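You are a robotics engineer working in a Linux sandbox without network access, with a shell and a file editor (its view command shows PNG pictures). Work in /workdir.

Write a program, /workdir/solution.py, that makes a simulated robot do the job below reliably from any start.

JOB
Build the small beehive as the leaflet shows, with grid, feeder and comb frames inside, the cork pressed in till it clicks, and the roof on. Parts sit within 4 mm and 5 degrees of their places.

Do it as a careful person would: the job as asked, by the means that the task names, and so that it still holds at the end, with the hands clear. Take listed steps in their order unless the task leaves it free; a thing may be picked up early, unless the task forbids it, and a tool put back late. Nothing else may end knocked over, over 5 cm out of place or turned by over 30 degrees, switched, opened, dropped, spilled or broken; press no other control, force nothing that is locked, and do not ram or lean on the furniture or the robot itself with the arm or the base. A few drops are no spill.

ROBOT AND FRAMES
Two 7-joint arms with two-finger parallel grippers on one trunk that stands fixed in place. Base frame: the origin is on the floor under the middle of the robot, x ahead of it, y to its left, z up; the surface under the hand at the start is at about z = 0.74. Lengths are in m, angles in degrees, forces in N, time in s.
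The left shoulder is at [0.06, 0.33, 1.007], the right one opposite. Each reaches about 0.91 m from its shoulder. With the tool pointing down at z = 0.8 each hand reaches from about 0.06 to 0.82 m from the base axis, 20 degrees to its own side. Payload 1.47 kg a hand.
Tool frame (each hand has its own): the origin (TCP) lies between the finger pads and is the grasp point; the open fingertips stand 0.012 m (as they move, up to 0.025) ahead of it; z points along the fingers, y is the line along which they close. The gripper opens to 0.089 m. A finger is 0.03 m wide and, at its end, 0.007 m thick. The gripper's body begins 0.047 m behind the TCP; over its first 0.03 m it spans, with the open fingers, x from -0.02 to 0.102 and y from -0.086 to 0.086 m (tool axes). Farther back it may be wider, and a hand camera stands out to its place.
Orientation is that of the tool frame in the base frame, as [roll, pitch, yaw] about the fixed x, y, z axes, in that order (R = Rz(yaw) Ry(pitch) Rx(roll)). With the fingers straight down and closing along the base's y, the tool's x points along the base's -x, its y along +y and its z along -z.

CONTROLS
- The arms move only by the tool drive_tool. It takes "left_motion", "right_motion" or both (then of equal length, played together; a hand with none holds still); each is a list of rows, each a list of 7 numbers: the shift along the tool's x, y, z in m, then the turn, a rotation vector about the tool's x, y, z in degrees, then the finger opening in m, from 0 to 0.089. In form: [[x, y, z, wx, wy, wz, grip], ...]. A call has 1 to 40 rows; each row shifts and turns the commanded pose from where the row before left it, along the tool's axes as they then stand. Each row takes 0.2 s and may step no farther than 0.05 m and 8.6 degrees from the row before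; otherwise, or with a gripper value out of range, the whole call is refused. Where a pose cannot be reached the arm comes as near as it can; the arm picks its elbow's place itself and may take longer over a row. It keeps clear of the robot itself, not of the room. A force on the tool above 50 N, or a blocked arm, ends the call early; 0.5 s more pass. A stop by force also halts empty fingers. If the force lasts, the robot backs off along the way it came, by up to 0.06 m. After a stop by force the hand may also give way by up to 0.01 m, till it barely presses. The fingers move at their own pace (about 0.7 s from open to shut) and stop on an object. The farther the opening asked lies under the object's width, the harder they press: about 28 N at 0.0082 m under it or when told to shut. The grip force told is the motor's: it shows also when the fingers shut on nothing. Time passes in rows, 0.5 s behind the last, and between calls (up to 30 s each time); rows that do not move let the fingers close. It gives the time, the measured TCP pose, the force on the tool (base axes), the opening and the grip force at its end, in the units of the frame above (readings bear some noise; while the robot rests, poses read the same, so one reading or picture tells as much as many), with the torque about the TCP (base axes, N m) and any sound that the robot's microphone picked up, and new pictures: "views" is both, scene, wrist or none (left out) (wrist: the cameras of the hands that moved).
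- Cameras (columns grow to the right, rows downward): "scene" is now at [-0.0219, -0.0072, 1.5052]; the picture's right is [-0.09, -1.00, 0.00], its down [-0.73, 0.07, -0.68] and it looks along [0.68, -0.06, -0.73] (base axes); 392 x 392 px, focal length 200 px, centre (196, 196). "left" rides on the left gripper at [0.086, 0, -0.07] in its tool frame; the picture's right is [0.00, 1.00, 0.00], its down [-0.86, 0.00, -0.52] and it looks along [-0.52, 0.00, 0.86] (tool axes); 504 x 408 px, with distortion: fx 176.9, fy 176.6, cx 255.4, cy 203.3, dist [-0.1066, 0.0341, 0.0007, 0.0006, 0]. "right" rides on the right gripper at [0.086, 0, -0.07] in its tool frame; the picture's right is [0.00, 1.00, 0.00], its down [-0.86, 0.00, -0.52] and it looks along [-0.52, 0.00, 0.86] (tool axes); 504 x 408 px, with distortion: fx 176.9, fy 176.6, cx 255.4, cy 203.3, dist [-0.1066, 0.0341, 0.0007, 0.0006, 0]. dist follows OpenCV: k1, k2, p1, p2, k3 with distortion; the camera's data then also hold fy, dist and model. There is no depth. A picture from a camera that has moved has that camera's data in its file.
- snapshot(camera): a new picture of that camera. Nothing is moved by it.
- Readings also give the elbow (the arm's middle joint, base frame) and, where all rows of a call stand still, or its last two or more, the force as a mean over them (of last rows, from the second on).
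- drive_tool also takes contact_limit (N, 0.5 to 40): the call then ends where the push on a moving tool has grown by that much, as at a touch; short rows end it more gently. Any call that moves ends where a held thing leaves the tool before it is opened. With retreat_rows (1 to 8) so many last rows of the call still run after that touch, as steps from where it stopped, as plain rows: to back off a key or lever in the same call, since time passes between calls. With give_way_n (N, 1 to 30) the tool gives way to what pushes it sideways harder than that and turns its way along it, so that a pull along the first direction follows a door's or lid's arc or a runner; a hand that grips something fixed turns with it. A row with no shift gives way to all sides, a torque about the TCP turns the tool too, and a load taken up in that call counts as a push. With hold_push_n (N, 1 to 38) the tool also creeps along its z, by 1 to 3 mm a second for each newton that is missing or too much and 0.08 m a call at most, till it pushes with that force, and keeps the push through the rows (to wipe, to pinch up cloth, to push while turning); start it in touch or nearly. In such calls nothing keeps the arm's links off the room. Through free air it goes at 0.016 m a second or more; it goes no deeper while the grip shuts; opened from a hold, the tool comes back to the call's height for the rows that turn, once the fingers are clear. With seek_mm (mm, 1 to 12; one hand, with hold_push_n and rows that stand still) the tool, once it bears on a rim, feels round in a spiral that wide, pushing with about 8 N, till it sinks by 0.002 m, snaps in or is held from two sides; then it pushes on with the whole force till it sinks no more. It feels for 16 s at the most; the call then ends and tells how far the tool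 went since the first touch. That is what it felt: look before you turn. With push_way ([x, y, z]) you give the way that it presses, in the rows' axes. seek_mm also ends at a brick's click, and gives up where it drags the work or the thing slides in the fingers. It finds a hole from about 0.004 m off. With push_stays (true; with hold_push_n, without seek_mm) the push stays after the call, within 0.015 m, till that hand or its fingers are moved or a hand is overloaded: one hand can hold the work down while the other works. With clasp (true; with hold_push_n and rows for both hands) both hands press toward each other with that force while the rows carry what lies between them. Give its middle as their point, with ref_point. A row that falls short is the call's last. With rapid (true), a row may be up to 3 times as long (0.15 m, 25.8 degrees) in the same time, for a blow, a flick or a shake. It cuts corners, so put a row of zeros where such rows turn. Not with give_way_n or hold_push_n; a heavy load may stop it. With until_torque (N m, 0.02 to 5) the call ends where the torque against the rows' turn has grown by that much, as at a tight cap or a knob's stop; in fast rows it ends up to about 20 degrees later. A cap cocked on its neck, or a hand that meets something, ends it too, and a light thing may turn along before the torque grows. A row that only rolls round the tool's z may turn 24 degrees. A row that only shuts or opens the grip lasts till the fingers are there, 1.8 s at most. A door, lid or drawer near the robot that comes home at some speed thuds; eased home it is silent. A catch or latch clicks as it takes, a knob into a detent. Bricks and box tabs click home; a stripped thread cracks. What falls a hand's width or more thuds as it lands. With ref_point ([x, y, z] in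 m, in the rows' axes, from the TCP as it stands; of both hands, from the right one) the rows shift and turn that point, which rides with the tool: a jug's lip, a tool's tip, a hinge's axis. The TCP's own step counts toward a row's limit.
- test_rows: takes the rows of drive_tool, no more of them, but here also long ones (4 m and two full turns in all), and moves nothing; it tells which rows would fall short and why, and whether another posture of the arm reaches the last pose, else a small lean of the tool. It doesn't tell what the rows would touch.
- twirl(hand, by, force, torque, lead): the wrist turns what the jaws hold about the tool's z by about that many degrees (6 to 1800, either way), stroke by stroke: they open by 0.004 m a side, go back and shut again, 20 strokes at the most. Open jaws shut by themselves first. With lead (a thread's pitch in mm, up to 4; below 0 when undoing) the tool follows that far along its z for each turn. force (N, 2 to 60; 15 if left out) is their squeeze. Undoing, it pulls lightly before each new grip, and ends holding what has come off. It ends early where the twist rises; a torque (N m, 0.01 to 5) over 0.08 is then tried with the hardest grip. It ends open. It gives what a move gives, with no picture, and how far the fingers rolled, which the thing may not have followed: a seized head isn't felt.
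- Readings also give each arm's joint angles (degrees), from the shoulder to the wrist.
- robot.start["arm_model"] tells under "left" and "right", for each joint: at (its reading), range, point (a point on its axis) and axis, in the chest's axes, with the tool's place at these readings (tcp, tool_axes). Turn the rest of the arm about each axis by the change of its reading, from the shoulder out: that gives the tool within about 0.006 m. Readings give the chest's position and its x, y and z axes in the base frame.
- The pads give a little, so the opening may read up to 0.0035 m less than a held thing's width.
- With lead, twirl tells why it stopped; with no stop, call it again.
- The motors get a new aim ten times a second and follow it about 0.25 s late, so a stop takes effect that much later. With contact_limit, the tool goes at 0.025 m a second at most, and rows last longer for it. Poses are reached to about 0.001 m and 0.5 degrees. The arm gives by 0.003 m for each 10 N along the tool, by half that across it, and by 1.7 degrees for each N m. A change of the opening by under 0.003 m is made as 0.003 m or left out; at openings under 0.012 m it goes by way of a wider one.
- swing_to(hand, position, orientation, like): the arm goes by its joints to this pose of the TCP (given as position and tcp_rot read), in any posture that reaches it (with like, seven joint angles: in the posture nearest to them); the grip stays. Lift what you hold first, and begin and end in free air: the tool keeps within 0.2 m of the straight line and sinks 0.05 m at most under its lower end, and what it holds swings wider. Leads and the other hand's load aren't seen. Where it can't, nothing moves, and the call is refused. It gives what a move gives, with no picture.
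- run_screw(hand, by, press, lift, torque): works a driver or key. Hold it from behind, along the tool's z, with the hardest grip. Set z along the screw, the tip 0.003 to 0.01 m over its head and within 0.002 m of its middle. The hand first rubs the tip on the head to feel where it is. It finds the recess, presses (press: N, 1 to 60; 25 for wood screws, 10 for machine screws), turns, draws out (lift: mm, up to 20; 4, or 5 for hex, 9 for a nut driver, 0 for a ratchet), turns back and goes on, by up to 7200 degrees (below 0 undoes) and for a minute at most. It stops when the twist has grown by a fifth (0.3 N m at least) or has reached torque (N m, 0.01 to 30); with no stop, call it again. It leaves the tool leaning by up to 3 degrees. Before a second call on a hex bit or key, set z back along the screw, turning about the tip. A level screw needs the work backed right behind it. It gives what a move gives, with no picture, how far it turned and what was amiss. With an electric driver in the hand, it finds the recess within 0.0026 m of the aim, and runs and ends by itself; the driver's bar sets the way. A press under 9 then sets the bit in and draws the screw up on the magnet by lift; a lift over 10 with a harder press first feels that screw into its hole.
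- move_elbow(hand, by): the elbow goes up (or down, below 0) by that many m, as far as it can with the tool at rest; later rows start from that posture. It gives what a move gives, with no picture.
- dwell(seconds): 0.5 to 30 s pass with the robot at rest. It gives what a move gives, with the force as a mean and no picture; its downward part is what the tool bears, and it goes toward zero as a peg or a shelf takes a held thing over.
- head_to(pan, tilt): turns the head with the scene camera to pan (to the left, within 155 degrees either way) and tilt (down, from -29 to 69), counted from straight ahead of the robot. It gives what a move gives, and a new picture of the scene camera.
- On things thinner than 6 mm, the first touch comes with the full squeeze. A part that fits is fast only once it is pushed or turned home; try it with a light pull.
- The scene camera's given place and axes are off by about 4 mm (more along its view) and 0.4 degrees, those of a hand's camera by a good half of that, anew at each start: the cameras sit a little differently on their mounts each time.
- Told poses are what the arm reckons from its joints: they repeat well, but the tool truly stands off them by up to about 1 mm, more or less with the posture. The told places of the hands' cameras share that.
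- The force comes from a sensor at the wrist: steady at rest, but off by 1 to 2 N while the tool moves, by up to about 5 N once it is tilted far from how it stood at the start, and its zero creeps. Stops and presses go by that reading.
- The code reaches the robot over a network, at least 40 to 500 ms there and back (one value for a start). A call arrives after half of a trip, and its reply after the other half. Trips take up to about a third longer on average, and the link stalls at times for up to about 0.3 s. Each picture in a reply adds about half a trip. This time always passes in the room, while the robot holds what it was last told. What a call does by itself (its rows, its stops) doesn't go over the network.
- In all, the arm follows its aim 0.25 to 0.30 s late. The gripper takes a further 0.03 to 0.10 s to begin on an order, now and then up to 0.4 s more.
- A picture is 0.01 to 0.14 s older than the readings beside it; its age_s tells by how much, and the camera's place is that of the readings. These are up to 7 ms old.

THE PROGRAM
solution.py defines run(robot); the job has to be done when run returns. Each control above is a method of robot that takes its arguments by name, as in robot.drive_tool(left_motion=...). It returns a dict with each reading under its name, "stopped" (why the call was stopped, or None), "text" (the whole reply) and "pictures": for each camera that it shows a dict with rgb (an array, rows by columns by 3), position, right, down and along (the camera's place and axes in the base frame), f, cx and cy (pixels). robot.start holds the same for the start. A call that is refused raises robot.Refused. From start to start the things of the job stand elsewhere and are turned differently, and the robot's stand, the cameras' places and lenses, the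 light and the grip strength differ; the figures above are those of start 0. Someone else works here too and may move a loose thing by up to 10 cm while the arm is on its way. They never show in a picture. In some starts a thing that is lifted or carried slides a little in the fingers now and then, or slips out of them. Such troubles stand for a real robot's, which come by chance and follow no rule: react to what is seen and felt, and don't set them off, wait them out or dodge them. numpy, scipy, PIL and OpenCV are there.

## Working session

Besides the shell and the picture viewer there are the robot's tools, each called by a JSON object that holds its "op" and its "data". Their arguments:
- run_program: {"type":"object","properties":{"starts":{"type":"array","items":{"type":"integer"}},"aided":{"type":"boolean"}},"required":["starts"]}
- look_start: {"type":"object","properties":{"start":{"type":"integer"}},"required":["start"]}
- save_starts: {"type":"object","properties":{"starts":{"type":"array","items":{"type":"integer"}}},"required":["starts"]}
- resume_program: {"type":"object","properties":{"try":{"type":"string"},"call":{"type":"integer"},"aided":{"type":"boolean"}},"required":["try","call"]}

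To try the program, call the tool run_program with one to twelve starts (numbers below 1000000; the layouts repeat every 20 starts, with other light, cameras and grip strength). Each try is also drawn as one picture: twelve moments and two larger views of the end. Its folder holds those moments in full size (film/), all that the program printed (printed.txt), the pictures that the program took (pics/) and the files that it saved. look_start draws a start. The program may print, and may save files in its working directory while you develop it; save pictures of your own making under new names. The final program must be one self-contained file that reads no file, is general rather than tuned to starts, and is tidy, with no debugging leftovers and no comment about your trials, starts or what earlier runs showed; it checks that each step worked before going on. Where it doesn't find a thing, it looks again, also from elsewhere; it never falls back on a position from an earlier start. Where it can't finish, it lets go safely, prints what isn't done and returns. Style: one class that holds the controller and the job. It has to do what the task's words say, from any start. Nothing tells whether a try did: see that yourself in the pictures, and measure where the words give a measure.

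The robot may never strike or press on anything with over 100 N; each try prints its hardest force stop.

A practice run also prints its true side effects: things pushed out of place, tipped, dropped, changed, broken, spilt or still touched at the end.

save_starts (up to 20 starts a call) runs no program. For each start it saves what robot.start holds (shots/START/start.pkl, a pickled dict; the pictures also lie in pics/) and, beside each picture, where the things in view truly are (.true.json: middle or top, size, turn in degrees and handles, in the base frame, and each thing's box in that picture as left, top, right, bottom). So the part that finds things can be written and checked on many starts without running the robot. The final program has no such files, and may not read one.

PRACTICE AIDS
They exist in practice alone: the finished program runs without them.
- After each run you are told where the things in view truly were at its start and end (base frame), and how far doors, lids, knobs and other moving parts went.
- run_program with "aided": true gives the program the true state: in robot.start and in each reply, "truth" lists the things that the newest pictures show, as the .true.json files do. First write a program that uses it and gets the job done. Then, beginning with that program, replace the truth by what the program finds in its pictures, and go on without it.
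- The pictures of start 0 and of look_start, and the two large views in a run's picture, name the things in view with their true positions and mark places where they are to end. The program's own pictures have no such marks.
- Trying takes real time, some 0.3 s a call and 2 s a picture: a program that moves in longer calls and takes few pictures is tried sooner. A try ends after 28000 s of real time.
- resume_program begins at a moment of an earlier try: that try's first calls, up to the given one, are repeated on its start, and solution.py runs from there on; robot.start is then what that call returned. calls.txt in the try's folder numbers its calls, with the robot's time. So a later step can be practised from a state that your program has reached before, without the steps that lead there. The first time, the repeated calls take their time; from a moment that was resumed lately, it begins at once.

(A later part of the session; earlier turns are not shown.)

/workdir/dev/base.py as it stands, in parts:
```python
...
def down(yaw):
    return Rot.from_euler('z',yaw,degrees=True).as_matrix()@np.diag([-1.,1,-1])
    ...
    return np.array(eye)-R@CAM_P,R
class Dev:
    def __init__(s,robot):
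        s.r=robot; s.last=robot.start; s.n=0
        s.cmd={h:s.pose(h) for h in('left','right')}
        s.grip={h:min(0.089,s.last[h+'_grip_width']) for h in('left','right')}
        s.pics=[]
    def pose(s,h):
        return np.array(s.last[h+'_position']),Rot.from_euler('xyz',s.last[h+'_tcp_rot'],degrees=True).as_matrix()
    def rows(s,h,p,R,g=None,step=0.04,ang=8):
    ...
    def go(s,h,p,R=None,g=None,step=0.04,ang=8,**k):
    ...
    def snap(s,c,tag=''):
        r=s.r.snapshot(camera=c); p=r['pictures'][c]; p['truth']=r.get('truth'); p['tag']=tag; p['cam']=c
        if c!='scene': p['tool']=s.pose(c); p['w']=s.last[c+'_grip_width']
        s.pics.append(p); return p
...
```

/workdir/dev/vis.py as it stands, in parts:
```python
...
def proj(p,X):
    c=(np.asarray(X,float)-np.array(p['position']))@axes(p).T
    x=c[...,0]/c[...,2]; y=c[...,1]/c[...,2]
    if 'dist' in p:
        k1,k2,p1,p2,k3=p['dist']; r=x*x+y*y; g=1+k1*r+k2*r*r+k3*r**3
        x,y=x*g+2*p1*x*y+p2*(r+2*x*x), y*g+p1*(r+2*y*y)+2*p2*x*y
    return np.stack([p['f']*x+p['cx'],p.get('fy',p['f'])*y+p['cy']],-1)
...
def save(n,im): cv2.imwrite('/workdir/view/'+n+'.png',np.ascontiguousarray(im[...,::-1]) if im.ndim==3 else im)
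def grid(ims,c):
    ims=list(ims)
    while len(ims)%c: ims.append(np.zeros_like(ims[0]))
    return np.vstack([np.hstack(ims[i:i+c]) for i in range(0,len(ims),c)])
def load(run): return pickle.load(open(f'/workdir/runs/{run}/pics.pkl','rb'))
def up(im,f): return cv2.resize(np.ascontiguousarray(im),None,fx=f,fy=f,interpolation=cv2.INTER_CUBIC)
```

{"op": "run_program", "data": {"starts": [1,6,10,13], "aided": true}}

```text
start 1: the program ran to its end; ended at 24 s after 19 calls; force stops 0; side effects: none; picture: runs/004_start1/film.png
truly, at the start (base frame, m): hive floor middle [0.528, -0.107, 0.807], turned -106.0 degrees; yellow hive wall middle [0.568, 0.174, 0.8], turned -91.0 degrees; blue hive wall middle [0.631, 0.172, 0.8], turned -91.0 degrees; white hive wall middle [0.501, 0.289, 0.8], turned -91.0 degrees; white hive wall middle [0.498, 0.141, 0.8], turned -91.0 degrees; red queen grid middle [0.436, 0.291, 0.799], turned -91.0 degrees; comb frame middle [0.432, 0.143, 0.796], turned -91.0 degrees; comb frame middle [0.37, 0.292, 0.796], turned -91.0 degrees; comb frame middle [0.366, 0.144, 0.796], turned -91.0 degrees; green entrance gate middle [0.425, 0.415, 0.754], turned -149.0 degrees; bee feeder middle [0.336, -0.045, 0.782], turned 177.0 degrees; inner cover middle [0.416, -0.376, 0.753], turned -89.0 degrees; hive roof middle [0.649, -0.445, 0.775], turned -179.0 degrees; cork middle [0.308, -0.226, 0.752], turned -160.0 degrees; panel board middle [0.5, 0.215, 0.771], turned -91.0 degrees
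truly, at the end (base frame, m): hive floor middle [0.528, -0.107, 0.807], turned -106.0 degrees; yellow hive wall middle [0.568, 0.174, 0.8], turned -91.0 degrees; blue hive wall middle [0.631, 0.172, 0.8], turned -91.0 degrees; white hive wall middle [0.501, 0.289, 0.8], turned -91.0 degrees; white hive wall middle [0.498, 0.141, 0.8], turned -91.0 degrees; red queen grid middle [0.436, 0.291, 0.799], turned -91.0 degrees; comb frame middle [0.432, 0.143, 0.796], turned -91.0 degrees; comb frame middle [0.37, 0.292, 0.796], turned -91.0 degrees; comb frame middle [0.366, 0.144, 0.796], turned -91.0 degrees; green entrance gate middle [0.425, 0.415, 0.754], turned -149.0 degrees; bee feeder middle [0.336, -0.045, 0.782], turned 177.0 degrees; inner cover middle [0.416, -0.376, 0.753], turned -89.0 degrees; hive roof middle [0.649, -0.445, 0.775], turned -179.0 degrees; cork middle [0.308, -0.226, 0.752], turned -160.0 degrees; panel board middle [0.5, 0.215, 0.771], turned -91.0 degrees
left t 2.7 at [0.4248 0.4142 0.9503] err [-0.2 -0.8  0.3] [-0.2  0.1  0.1] F [0.1, 0.2, -0.1] w 0.0887 None [39.5, -26.1, -47.6, 136.5, -21.1, 63.5, -175.2]
left t 4.1 at [0.4248 0.4138 0.8655] err [-0.2 -1.2  0.5] [-0.2  0.2  0.1] F [-0.1, 0.3, 0.1] w 0.0887 None [58.9, -26.9, -70.8, 143.2, -32.9, 51.5, -167.6]
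left t 6.1 at [0.4254 0.4144 0.8657] err [ 0.4 -0.6  0.7] [-0.1  0.1 -0.2] F [-0.1, 0.1, -0.1] w 0.0887 None [50.4, -19.6, -63.1, 144.1, -23.8, 47.7, -130.0]
left t 9.0 at [0.4252 0.415  0.8644] err [ 0.2  0.  -0.6] [-0.1  0.1  0.1] F [-0.2, -0.1, -0.1] w 0.0887 None [41.4, -15.1, -54.5, 144.6, -17.2, 45.8, -89.8]
left t 11.0 at [0.4244 0.4152 0.8644] err [-0.6  0.2 -0.6] [-0.1  0.1  0. ] F [0.0, 0.0, -0.1] w 0.0887 None [33.3, -13.0, -46.5, 144.9, -13.1, 45.1, -48.1]
left t 13.1 at [0.425  0.4145 0.8648] err [ 0.  -0.5 -0.2] [-0.2  0.1 -0.1] F [0.2, -0.2, -0.3] w 0.0887 None [26.2, -11.6, -39.4, 144.9, -10.2, 44.7, -5.4]
left t 15.1 at [0.4248 0.4149 0.8648] err [-0.2 -0.1 -0.2] [-0.3 -0.   0.1] F [-0.1, 0.1, -0.3] w 0.0887 None [22.6, -11.2, -35.9, 145.0, -9.0, 44.5, 38.8]
left t 17.2 at [0.4246 0.4145 0.8648] err [-0.4 -0.5 -0.2] [-0.3  0.   0. ] F [0.2, 0.1, -0.1] w 0.0887 None [16.4, -10.5, -29.6, 145.2, -7.1, 44.2, 82.3]
left t 19.2 at [0.4249 0.4145 0.8653] err [-0.1 -0.5  0.3] [-0.2 -0.2  0. ] F [0.0, 0.1, -0.2] w 0.0887 None [10.7, -10.1, -23.9, 145.3, -5.6, 44.0, 126.1]
left t 23.5 at [0.4244 0.4147 0.9494] err [-0.6 -0.3 -0.6] [-0.1 -0.1 -0. ] F [-0.1, 0.1, -0.2] w 0.0887 None [30.8, -23.0, -40.4, 137.2, -16.6, 61.7, 0.8]

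start 6: the program ran to its end; ended at 22 s after 19 calls; force stops 0; side effects: none; picture: runs/004_start6/film.png
truly, at the start (base frame, m): hive floor middle [0.539, -0.063, 0.807], turned -88.0 degrees; yellow hive wall middle [0.523, 0.192, 0.8], turned -91.0 degrees; blue hive wall middle [0.586, 0.191, 0.8], turned -91.0 degrees; white hive wall middle [0.455, 0.306, 0.8], turned -91.0 degrees; white hive wall middle [0.454, 0.158, 0.8], turned -91.0 degrees; red queen grid middle [0.389, 0.307, 0.799], turned -91.0 degrees; comb frame middle [0.388, 0.159, 0.796], turned -91.0 degrees; comb frame middle [0.323, 0.308, 0.796], turned -91.0 degrees; comb frame middle [0.322, 0.16, 0.796], turned -91.0 degrees; green entrance gate middle [0.608, 0.437, 0.745], turned -167.0 degrees; bee feeder middle [0.333, -0.021, 0.782], turned 15.0 degrees; inner cover middle [0.414, -0.36, 0.753], turned -71.0 degrees; hive roof middle [0.687, -0.375, 0.775], turned 178.0 degrees; cork middle [0.385, -0.178, 0.752], turned -20.0 degrees; panel board middle [0.454, 0.232, 0.771], turned -91.0 degrees; leaflet middle [0.778, -0.041, 0.873], turned -90.0 degrees
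truly, at the end (base frame, m): hive floor middle [0.539, -0.063, 0.807], turned -88.0 degrees; yellow hive wall middle [0.523, 0.192, 0.8], turned -91.0 degrees; blue hive wall middle [0.586, 0.191, 0.8], turned -91.0 degrees; white hive wall middle [0.455, 0.306, 0.8], turned -91.0 degrees; white hive wall middle [0.454, 0.158, 0.8], turned -91.0 degrees; red queen grid middle [0.389, 0.307, 0.799], turned -91.0 degrees; comb frame middle [0.388, 0.159, 0.796], turned -91.0 degrees; comb frame middle [0.323, 0.308, 0.796], turned -91.0 degrees; comb frame middle [0.322, 0.16, 0.796], turned -91.0 degrees; green entrance gate middle [0.608, 0.437, 0.745], turned -167.0 degrees; bee feeder middle [0.333, -0.021, 0.782], turned 15.0 degrees; inner cover middle [0.414, -0.36, 0.753], turned -71.0 degrees; hive roof middle [0.687, -0.375, 0.775], turned 178.0 degrees; cork middle [0.385, -0.178, 0.752], turned -20.0 degrees; panel board middle [0.454, 0.232, 0.771], turned -91.0 degrees; leaflet middle [0.778, -0.041, 0.873], turned -90.0 degrees
left t 2.7 at [0.6086 0.4372 0.9497] err [ 0.6  0.2 -0.3] [-0.1  0.1 -0.1] F [0.1, -0.7, 0.4] w 0.0888 None [115.4, -36.8, -110.3, 94.9, -35.6, 74.1, -168.2]
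left t 4.1 at [0.6075 0.4374 0.8635] err [-0.5  0.4 -1.5] [ 0.   0.1 -0. ] F [0.2, -0.2, 0.2] w 0.0888 None [117.4, -42.1, -116.1, 101.7, -42.0, 64.1, -164.4]
left t 6.0 at [0.6079 0.4371 0.8643] err [-0.1  0.1 -0.7] [-0.1  0.1  0.2] F [0.2, -0.1, -0.1] w 0.0888 None [121.5, -37.2, -122.7, 102.2, -35.6, 60.9, -122.9]
left t 7.9 at [0.6082 0.4379 0.8643] err [ 0.2  0.9 -0.7] [-0.1  0.1  0.2] F [0.1, 0.0, -0.2] w 0.0888 None [127.4, -32.6, -131.1, 102.7, -28.4, 58.0, -82.3]
left t 9.9 at [0.6076 0.4372 0.8641] err [-0.4  0.2 -0.9] [0.1 0.1 0.3] F [0.3, 0.0, 0.2] w 0.0888 None [132.8, -29.5, -138.0, 103.3, -23.5, 56.3, -40.3]
left t 11.8 at [0.6079 0.4376 0.8646] err [-0.1  0.6 -0.4] [-0.1  0.2  0.1] F [0.1, -0.1, -0.1] w 0.0888 None [139.7, -27.0, -146.5, 103.4, -17.7, 55.1, 0.7]
left t 13.8 at [0.6075 0.4373 0.8641] err [-0.5  0.3 -0.9] [ 0.   0.1 -0. ] F [0.2, -0.1, 0.0] w 0.0888 None [140.7, -26.6, -147.6, 103.7, -17.1, 54.7, 45.3]
left t 15.7 at [0.608  0.4372 0.8643] err [ 0.   0.2 -0.7] [-0.1  0.1  0.1] F [0.4, -0.2, 0.0] w 0.0888 None [140.8, -26.6, -147.8, 103.6, -17.0, 54.8, 90.3]
left t 17.6 at [0.6073 0.4377 0.8641] err [-0.7  0.7 -0.9] [-0.1  0.2  0.1] F [0.4, -0.4, 0.1] w 0.0888 None [140.6, -26.6, -147.6, 103.7, -17.0, 54.8, 135.3]
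left t 21.7 at [0.6081 0.4375 0.9495] err [ 0.1  0.5 -0.5] [ 0.2  0.2 -0. ] F [0.2, -0.3, 0.0] w 0.0888 None [121.5, -29.5, -121.1, 95.9, -26.8, 70.2, 6.6]

start 10: the program ran to its end; ended at 26 s after 19 calls; force stops 0; side effects: none; picture: runs/004_start10/film.png
truly, at the start (base frame, m): hive floor middle [0.566, -0.017, 0.807], turned -101.0 degrees; yellow hive wall middle [0.554, 0.302, 0.8], turned -75.0 degrees; blue hive wall middle [0.615, 0.318, 0.8], turned -75.0 degrees; white hive wall middle [0.458, 0.395, 0.8], turned -75.0 degrees; white hive wall middle [0.495, 0.252, 0.8], turned -75.0 degrees; red queen grid middle [0.394, 0.378, 0.799], turned -75.0 degrees; comb frame middle [0.432, 0.235, 0.796], turned -75.0 degrees; comb frame middle [0.33, 0.361, 0.796], turned -75.0 degrees; comb frame middle [0.372, 0.219, 0.796], turned -76.0 degrees; green entrance gate middle [0.323, 0.196, 0.754], turned 105.0 degrees; bee feeder middle [0.366, -0.091, 0.782], turned -140.0 degrees; inner cover middle [0.383, -0.273, 0.753], turned -89.0 degrees; hive roof middle [0.563, -0.333, 0.775], turned -89.0 degrees; cork middle [0.337, 0.09, 0.752], turned 122.0 degrees; panel board middle [0.477, 0.323, 0.771], turned -75.0 degrees
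truly, at the end (base frame, m): hive floor middle [0.566, -0.017, 0.807], turned -101.0 degrees; yellow hive wall middle [0.554, 0.302, 0.8], turned -75.0 degrees; blue hive wall middle [0.615, 0.318, 0.8], turned -75.0 degrees; white hive wall middle [0.458, 0.395, 0.8], turned -75.0 degrees; white hive wall middle [0.495, 0.252, 0.8], turned -75.0 degrees; red queen grid middle [0.394, 0.378, 0.799], turned -75.0 degrees; comb frame middle [0.432, 0.235, 0.796], turned -75.0 degrees; comb frame middle [0.33, 0.361, 0.796], turned -75.0 degrees; comb frame middle [0.372, 0.219, 0.796], turned -76.0 degrees; green entrance gate middle [0.323, 0.196, 0.754], turned 105.0 degrees; bee feeder middle [0.366, -0.091, 0.782], turned -140.0 degrees; inner cover middle [0.383, -0.273, 0.753], turned -89.0 degrees; hive roof middle [0.563, -0.333, 0.775], turned -89.0 degrees; cork middle [0.337, 0.09, 0.752], turned 122.0 degrees; panel board middle [0.477, 0.323, 0.771], turned -75.0 degrees
left t 1.7 at [0.3223 0.1957 0.9496] err [-0.7 -0.3 -0.4] [0.1 0.  0.1] F [0.0, 0.1, -0.5] w 0.0888 None [64.2, -41.1, -32.2, 149.8, -22.2, 68.2, -132.4]
left t 3.6 at [0.3226 0.1966 0.865 ] err [-0.4  0.6  0. ] [ 0.1  0.2 -0. ] F [-0.3, 0.0, 0.6] w 0.0888 None [65.4, -32.8, -40.2, 158.7, -26.7, 50.9, -132.3]
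left t 6.2 at [0.3227 0.1962 0.8653] err [-0.3  0.2  0.3] [-0.1  0.1 -0.1] F [-0.2, 0.1, 0.2] w 0.0888 None [56.1, -29.8, -30.7, 159.3, -19.6, 48.5, -92.9]
left t 8.6 at [0.3225 0.1961 0.8654] err [-0.5  0.1  0.4] [-0.1  0.1  0.1] F [0.1, 0.0, 0.0] w 0.0888 None [47.1, -27.7, -21.2, 159.6, -13.1, 47.3, -52.8]
left t 11.1 at [0.323  0.1964 0.8652] err [0.  0.4 0.2] [-0.1  0.1  0.3] F [0.2, 0.1, 0.0] w 0.0888 None [39.7, -26.7, -13.6, 159.8, -8.1, 46.5, -11.6]
left t 13.5 at [0.3227 0.1963 0.8654] err [-0.3  0.3  0.4] [-0.2 -0.   0.1] F [-0.1, 0.1, 0.0] w 0.0888 None [31.0, -26.3, -4.3, 160.0, -2.4, 46.2, 28.9]
left t 15.9 at [0.3227 0.1963 0.8654] err [-0.3  0.3  0.4] [-0.1 -0.1  0.2] F [-0.2, -0.1, 0.0] w 0.0888 None [24.2, -26.3, 2.9, 160.0, 1.9, 46.1, 70.7]
left t 18.3 at [0.3225 0.1962 0.8651] err [-0.5  0.2  0.1] [-0.1 -0.1  0.1] F [0.1, -0.1, 0.2] w 0.0888 None [15.4, -26.8, 12.2, 160.0, 7.6, 46.3, 111.2]
left t 20.9 at [0.3226 0.1964 0.8649] err [-0.4  0.4 -0.1] [-0.1 -0.1 -0. ] F [-0.3, 0.2, 0.3] w 0.0888 None [6.6, -27.9, 21.5, 159.9, 13.6, 47.0, 151.4]
left t 25.6 at [0.3229 0.1965 0.9503] err [-0.1  0.5  0.3] [-0.2 -0.2 -0.1] F [0.4, 0.0, 0.1] w 0.0888 None [34.1, -35.0, -6.5, 150.8, -4.0, 63.8, 30.4]

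start 13: the program crashed; ended at 4 s after 2 calls; force stops 0; side effects: none; picture: runs/004_start13/film.png
truly, at the start (base frame, m): hive floor middle [0.6, -0.1, 0.807], turned -90.0 degrees; yellow hive wall middle [0.669, 0.219, 0.8], turned -82.0 degrees; blue hive wall middle [0.732, 0.228, 0.8], turned -82.0 degrees; white hive wall middle [0.585, 0.322, 0.8], turned -82.0 degrees; white hive wall middle [0.605, 0.176, 0.8], turned -82.0 degrees; red queen grid middle [0.519, 0.313, 0.799], turned -82.0 degrees; comb frame middle [0.54, 0.167, 0.796], turned -82.0 degrees; comb frame middle [0.454, 0.304, 0.796], turned -82.0 degrees; comb frame middle [0.474, 0.158, 0.796], turned -82.0 degrees; green entrance gate middle [0.676, 0.421, 0.75], turned 104.0 degrees; bee feeder middle [0.432, -0.148, 0.782], turned 2.0 degrees; inner cover middle [0.447, -0.419, 0.753], turned -97.0 degrees; hive roof middle [0.664, -0.448, 0.775], turned -83.0 degrees; cork middle [0.764, -0.199, 0.752], turned 58.0 degrees
truly, at the end (base frame, m): hive floor middle [0.6, -0.1, 0.807], turned -90.0 degrees; yellow hive wall middle [0.669, 0.219, 0.8], turned -82.0 degrees; blue hive wall middle [0.732, 0.228, 0.8], turned -82.0 degrees; white hive wall middle [0.585, 0.322, 0.8], turned -82.0 degrees; white hive wall middle [0.605, 0.176, 0.8], turned -82.0 degrees; red queen grid middle [0.519, 0.313, 0.799], turned -82.0 degrees; comb frame middle [0.54, 0.167, 0.796], turned -82.0 degrees; comb frame middle [0.454, 0.304, 0.796], turned -82.0 degrees; comb frame middle [0.474, 0.158, 0.796], turned -82.0 degrees; green entrance gate middle [0.676, 0.421, 0.75], turned 104.0 degrees; bee feeder middle [0.432, -0.148, 0.782], turned 2.0 degrees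; inner cover middle [0.447, -0.419, 0.753], turned -97.0 degrees; hive roof middle [0.664, -0.448, 0.775], turned -83.0 degrees; panel board middle [0.595, 0.249, 0.771], turned -82.0 degrees
left t 3.6 at [0.6748 0.4216 0.9506] err [-1.2  0.6  0.6] [ 0. -0. -0.] F [0.1, -0.1, -0.2] w 0.0887 None [-16.9, 31.5, 11.8, 77.1, -6.4, 72.1, 175.1]
Traceback (most recent call last):
  File "solution.py", line 57, in run
    b=T['panel board']; y0=b['yaw']+90
      ~^^^^^^^^^^^^^^^
KeyError: 'panel board'
```

```bash
cd /workdir/dev && python3 - <<'E'
from vis import *
ims=[]
for s in (1,6,10):
    P=load(f'004_start{s}')
    for p in P[1:9]:
        g=[t for t in P[0]['truth'] if 'gate' in t['name']][0]
        u,v=proj(p,g['centre']).astype(int)
        ims.append(up(p['rgb'][v-50:v+50,u-50:u+50][::-1,::-1],3))
save('g1',grid(ims,4))
import pickle
for s in range(20):
    d=pickle.load(open(f'/workdir/shots/{s}/start.pkl','rb'))
    print(s,d['left_position'],d['left_joint angles'],d['right_position'],d['right_joint angles'],d['chest position'][2])
E
```

```text
0 [0.4048, 0.2239, 1.0685] [36.8, -24.1, -15.8, 122.8, -6.4, 80.5, -156.8] [0.4346, -0.1608, 1.0596] [85.4, -23.1, -50.6, 115.0, -18.0, 80.6, -139.7] 1.0072
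1 [0.416, 0.2012, 1.0203] [38.2, -20.0, -16.0, 127.4, -5.5, 72.1, -155.1] [0.4253, -0.1827, 1.0701] [82.8, -27.5, -48.0, 116.1, -20.4, 83.6, -139.3] 1.0072
2 [0.3433, 0.6127, 1.0109] [-41.6, -14.8, -3.1, 125.0, -0.8, 69.8, 135.7] [0.4312, -0.1681, 1.008] [82.7, -23.5, -51.2, 123.9, -19.0, 72.3, -140.0] 1.0068
3 [0.4405, 0.1428, 1.0441] [40.4, -11.0, -13.0, 115.6, -2.5, 75.1, -151.6] [0.4215, -0.2726, 1.1139] [88.0, -44.3, -49.6, 111.2, -32.6, 99.3, -137.9] 1.0069
4 [0.354, 0.1671, 1.1044] [61.2, -30.1, -23.2, 119.7, -11.4, 88.4, -138.9] [0.4203, -0.1942, 1.0616] [81.4, -30.2, -47.3, 119.0, -21.9, 83.0, -138.9] 1.0068
5 [0.4445, 0.129, 1.0539] [53.0, -9.7, -23.3, 112.2, -3.9, 76.8, -149.1] [0.4002, -0.2321, 1.059] [76.4, -38.0, -44.0, 124.0, -25.5, 85.8, -138.8] 1.007
6 [0.35, 0.1753, 1.1025] [62.4, -32.2, -24.3, 121.0, -12.6, 88.9, -138.2] [0.4471, -0.1204, 1.0216] [41.5, -7.5, -12.3, 115.9, -1.7, 71.4, -150.1] 1.007
7 [0.4428, 0.1352, 1.0451] [48.7, -10.3, -19.8, 114.4, -3.6, 75.3, -150.0] [0.379, -0.2657, 1.115] [74.2, -42.9, -39.0, 117.9, -25.7, 97.1, -139.8] 1.007
8 [0.4237, 0.1867, 1.0694] [38.7, -17.8, -14.5, 117.6, -4.5, 79.7, -154.4] [0.3511, -0.1716, 1.0998] [63.2, -31.8, -24.7, 121.2, -12.8, 88.3, -137.8] 1.0071
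9 [0.4574, 0.3041, 1.0163] [52.6, -21.5, -42.4, 124.1, -14.9, 72.7, -163.4] [0.3842, -0.0759, 1.085] [40.5, -12.9, -2.1, 111.1, -0.4, 81.7, -141.4] 1.0069
10 [0.4424, 0.3217, 1.0464] [65.4, -33.1, -49.9, 121.5, -24.9, 82.1, -155.7] [0.3864, -0.0653, 1.1092] [37.2, -10.8, 1.4, 105.1, 0.6, 85.6, -141.4] 1.007
11 [0.4312, 0.1676, 1.0475] [39.8, -14.8, -14.2, 118.6, -3.7, 75.9, -153.0] [0.3557, -0.1641, 1.1085] [61.7, -29.5, -23.4, 118.6, -11.3, 88.8, -138.7] 1.0069
12 [0.3469, 0.1818, 1.102] [52.3, -31.6, -17.7, 122.1, -9.2, 88.2, -142.7] [0.4336, -0.1619, 1.0399] [82.9, -22.4, -49.6, 118.4, -17.3, 77.1, -140.5] 1.0069
13 [0.3327, 0.6234, 1.1134] [-55.8, -14.5, 7.3, 107.9, 1.8, 86.6, 131.2] [0.431, -0.1688, 1.0772] [84.3, -24.5, -48.9, 113.2, -18.4, 83.8, -139.9] 1.0071
14 [0.4234, 0.1864, 1.0395] [71.4, -24.1, -41.6, 121.9, -16.1, 77.1, -143.9] [0.4449, -0.129, 1.0368] [51.3, -9.5, -21.9, 114.9, -3.7, 73.9, -149.4] 1.0069
15 [0.4815, 0.2443, 1.0149] [77.5, -19.1, -58.5, 118.3, -17.0, 72.7, -154.3] [0.3628, -0.1478, 1.1129] [60.0, -25.7, -21.7, 115.6, -9.3, 88.5, -139.4] 1.0071
16 [0.4032, 0.2267, 1.0882] [36.2, -24.1, -15.2, 119.5, -6.2, 83.9, -157.1] [0.4417, -0.1381, 1.0206] [83.3, -16.3, -50.7, 118.3, -13.1, 72.6, -142.2] 1.007
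17 [0.3715, 0.1227, 1.1] [53.5, -20.7, -15.8, 114.8, -5.6, 85.2, -141.0] [0.3678, -0.1369, 1.0917] [59.1, -24.1, -21.1, 118.1, -8.5, 84.5, -139.3] 1.007
18 [0.4263, 0.1798, 1.0397] [39.2, -16.8, -14.8, 121.6, -4.4, 74.7, -153.8] [0.4074, -0.2183, 1.0695] [78.2, -34.9, -44.6, 120.7, -23.7, 86.1, -139.0] 1.007
19 [0.3969, 0.2377, 1.0627] [35.9, -26.6, -16.2, 125.5, -7.3, 80.2, -157.5] [0.4414, -0.1391, 1.0622] [83.4, -16.8, -49.3, 112.0, -12.9, 79.5, -142.3] 1.007
```

View /workdir/view/g1.png

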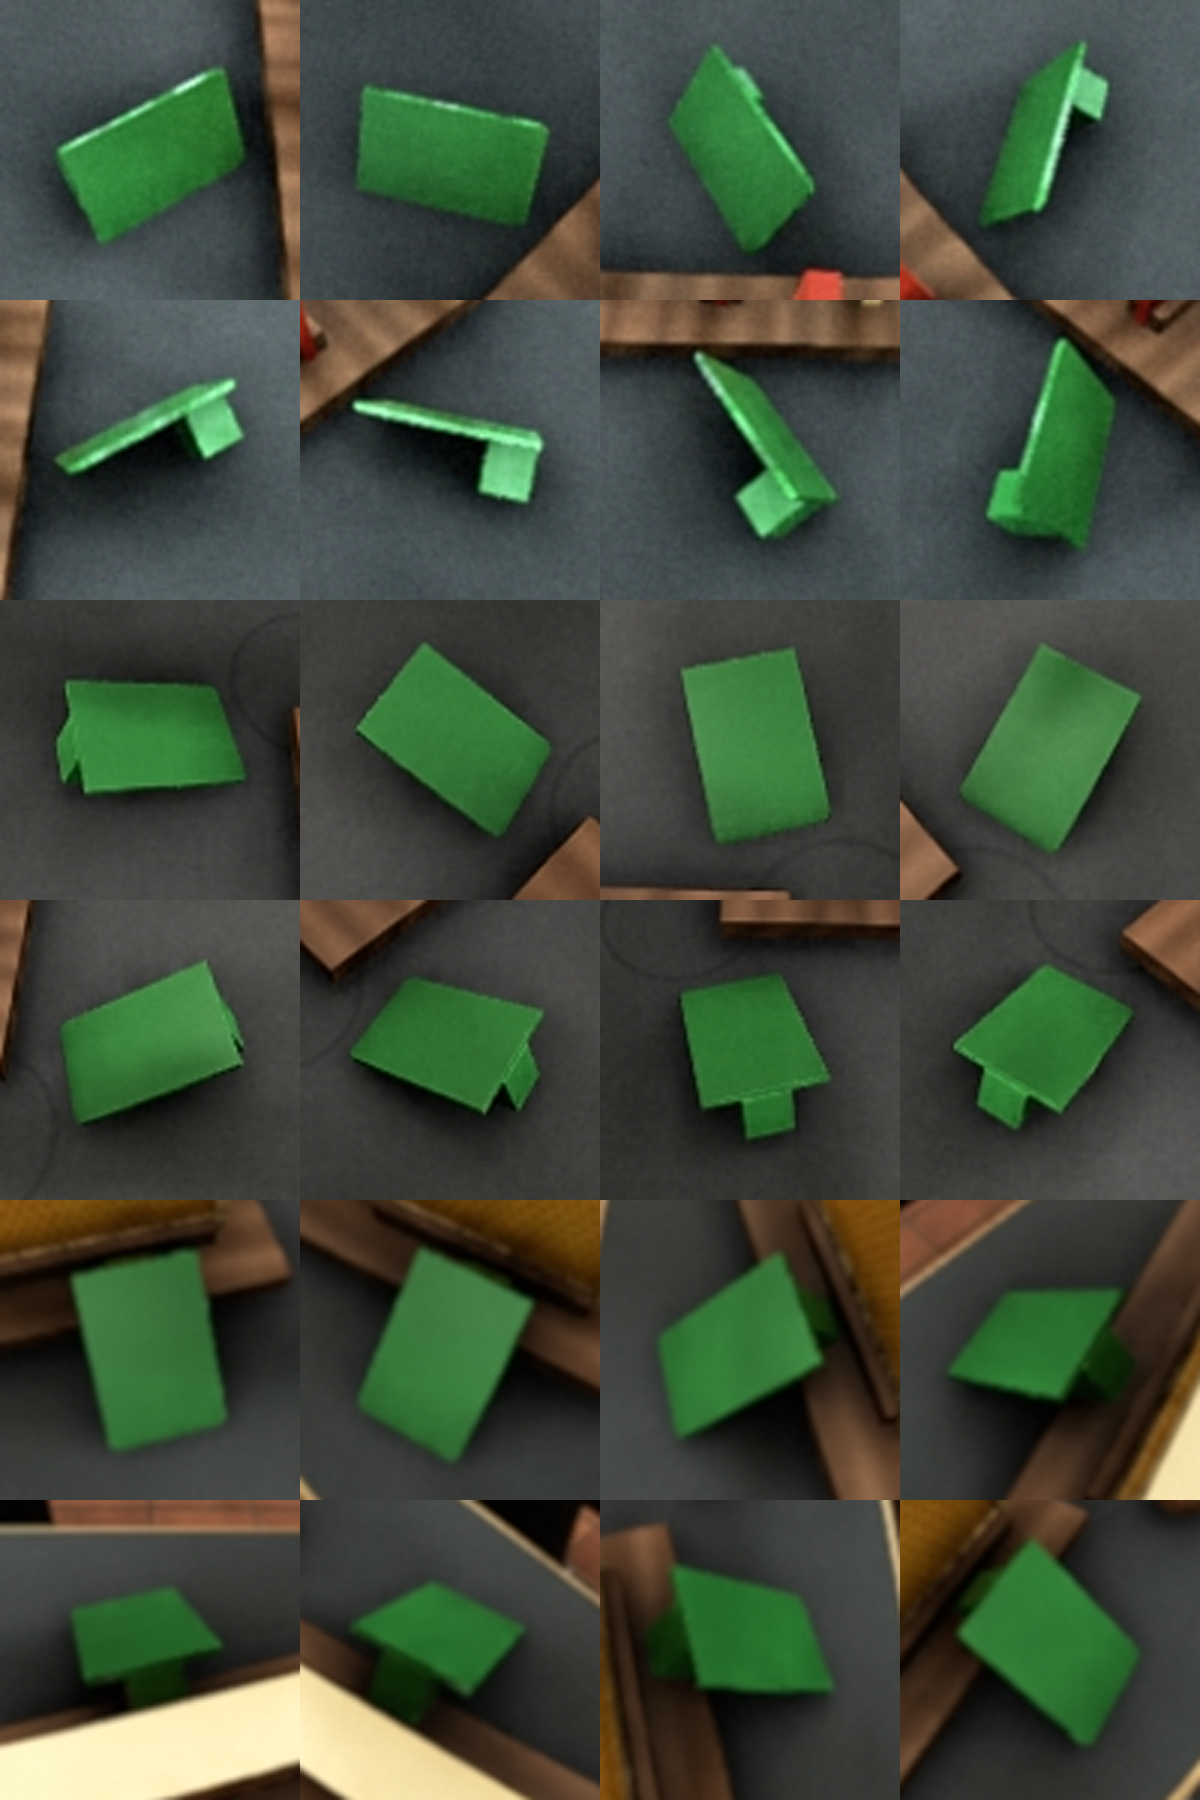

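```bash
cd /workdir && python3 - <<'E'
s=open('dev/base.py').read()
s=s.replace("class Dev:","LOG=open('log.txt','w')\ndef print(*a): LOG.write(' '.join(str(x) for x in a)+'\\n'); LOG.flush()\nclass Dev:")
open('dev/base.py','w').write(s)
E
cat > dev/e3.py <<'E'
def run(robot):
    d=Dev(robot)
    T={t['name']:t for t in robot.start['truth']}
    def at(n,x,y,z):
        t=T[n]; a=np.radians(t['yaw']); c=t['centre']
        return [c[0]+x*np.cos(a)-y*np.sin(a),c[1]+x*np.sin(a)+y*np.cos(a),z]
    d.go('left',[0.4,0.35,1.05],down(0),g=0.089)
    hy=T['hive floor']['yaw']+90
    for k in range(8):
        d.go('right',at('hive floor',0,0,0.93),down(hy-45*k+(10 if k==7 else 0)),g=0.089); d.snap('right','hive')
    for k,(x,y) in ((6,(0.1,0.06)),(6,(0.1,-0.06)),(4,(0.1,-0.06)),(4,(-0.1,-0.06)),(2,(-0.1,-0.06)),(2,(-0.1,0.06)),(0,(-0.1,0.06)),(0,(0.1,0.06)),(0,(0.1,0.0)),(0,(-0.1,0.0))):
        d.go('right',at('hive floor',x,y,0.905),down(hy-45*k)); d.snap('right','post')
    for n,z in (('bee feeder',0.86),('cork',0.80),('inner cover',0.84),('hive roof',0.88)):
        d.go('right',[*d.cmd['right'][0][:2],0.93])
        d.go('right',at(n,0,0,0.93),down(0))
        for k in range(4):
            d.go('right',at(n,0,0,z),down(-90*k)); d.snap('right',n)
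    d.go('right',[0.45,-0.4,1.0],down(-90))
    by=T['panel board']['yaw']+90
    for k,pts in ((0,((0.07,-0.14),(-0.07,-0.14),(-0.07,0),(0.05,0),(0.05,0.09),(0.05,0.14),(0.05,0.19),(-0.1,0.12))),(90,((-0.1,0.07),(0,0.1),(-0.05,-0.1))),(180,((0,-0.1),(0.04,0.0),(0.04,0.04),(0.04,0.12))),(270,((0.1,0.1),(0.1,-0.1)))):
        for x,y in pts:
            d.go('left',at('panel board',x,y,0.90),down(by+k)); d.snap('left','rack')
    d.save()
E
cat dev/base.py dev/e3.py > solution.py
```

```text
(no output)
```

{"op": "run_program", "data": {"starts": [1], "aided": true}}

```text
start 1: the program ran to its end; ended at 122 s after 112 calls; force stops 0; side effects: none; picture: runs/005_start1/film.png
truly, at the start (base frame, m): hive floor middle [0.528, -0.107, 0.807], turned -106.0 degrees; yellow hive wall middle [0.568, 0.174, 0.8], turned -91.0 degrees; blue hive wall middle [0.631, 0.172, 0.8], turned -91.0 degrees; white hive wall middle [0.501, 0.289, 0.8], turned -91.0 degrees; white hive wall middle [0.498, 0.141, 0.8], turned -91.0 degrees; red queen grid middle [0.436, 0.291, 0.799], turned -91.0 degrees; comb frame middle [0.432, 0.143, 0.796], turned -91.0 degrees; comb frame middle [0.37, 0.292, 0.796], turned -91.0 degrees; comb frame middle [0.366, 0.144, 0.796], turned -91.0 degrees; green entrance gate middle [0.425, 0.415, 0.754], turned -149.0 degrees; bee feeder middle [0.336, -0.045, 0.782], turned 177.0 degrees; inner cover middle [0.416, -0.376, 0.753], turned -89.0 degrees; hive roof middle [0.649, -0.445, 0.775], turned -179.0 degrees; cork middle [0.308, -0.226, 0.752], turned -160.0 degrees; panel board middle [0.5, 0.215, 0.771], turned -91.0 degrees
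truly, at the end (base frame, m): hive floor middle [0.528, -0.107, 0.807], turned -106.0 degrees; yellow hive wall middle [0.568, 0.174, 0.8], turned -91.0 degrees; blue hive wall middle [0.631, 0.172, 0.8], turned -91.0 degrees; white hive wall middle [0.501, 0.289, 0.8], turned -91.0 degrees; white hive wall middle [0.498, 0.141, 0.8], turned -91.0 degrees; red queen grid middle [0.436, 0.291, 0.799], turned -91.0 degrees; comb frame middle [0.432, 0.143, 0.796], turned -91.0 degrees; comb frame middle [0.37, 0.292, 0.796], turned -91.0 degrees; comb frame middle [0.366, 0.144, 0.796], turned -91.0 degrees; green entrance gate middle [0.425, 0.415, 0.754], turned -149.0 degrees; bee feeder middle [0.336, -0.045, 0.782], turned 177.0 degrees; inner cover middle [0.416, -0.376, 0.753], turned -89.0 degrees; hive roof middle [0.663, -0.543, 0.775], turned -178.0 degrees; cork middle [0.308, -0.226, 0.752], turned -160.0 degrees; panel board middle [0.5, 0.215, 0.771], turned -91.0 degrees; leaflet middle [0.809, -0.083, 0.873], turned -88.0 degrees
```

```bash
cd /workdir/dev && grep -c "reach" ../runs/005_start1/log.txt; grep "^right t" ../runs/005_start1/log.txt | tail -7 | cut -c1-110; python3 - <<'E'
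from vis import *
P=load('005_start1')
r=lambda p:p['rgb'][:320][::-1,::-1]
save('a',grid([r(p) for p in P if p['tag'] in('hive','post')],3))
save('b',grid([r(p) for p in P if p['tag'] in('rack',)],3))
save('c',grid([r(p)[60:,80:420] for p in P if p['tag'] not in('rack','hive','post')],4))
E
```

```text
3
right t 75.9 at [ 0.4142 -0.3789  0.931 ] err [-1.8 -2.9  1. ] [  -0.4    0.3 -150.2] F [0.1, 0.4, -0.1] w 0.0
right t 77.1 at [ 0.3741 -0.3899  0.9321] err [-274.9   55.1    2.1] [  0.    0.8 -74.7] F [0.1, 0.5, 0.4] w 0
right t 79.8 at [ 0.6492 -0.4457  0.8811] err [ 0.2 -0.7  1.1] [-0.1 -0.1  0.1] F [-0.3, 0.8, 0.3] w 0.0887 No
right t 82.1 at [ 0.6487 -0.4458  0.8807] err [-0.3 -0.8  0.7] [ 0.1 -0.2 46.2] F [-0.6, 0.4, 0.3] w 0.0887 No
right t 83.1 at [ 0.6487 -0.4457  0.8807] err [-0.3 -0.7  0.7] [-1.000e-01 -2.000e-01  1.362e+02] F [-0.5, 0.6
right t 84.2 at [ 0.6487 -0.4457  0.8807] err [-0.3 -0.7  0.7] [ 2.000e-01  1.000e-01 -1.338e+02] F [-0.5, 0.4
right t 85.2 at [ 0.6487 -0.4457  0.8807] err [ 198.7  -45.7 -119.3] [ 0.1 -0.2 46.2] F [-0.4, 0.5, 0.3] w 0.0
```

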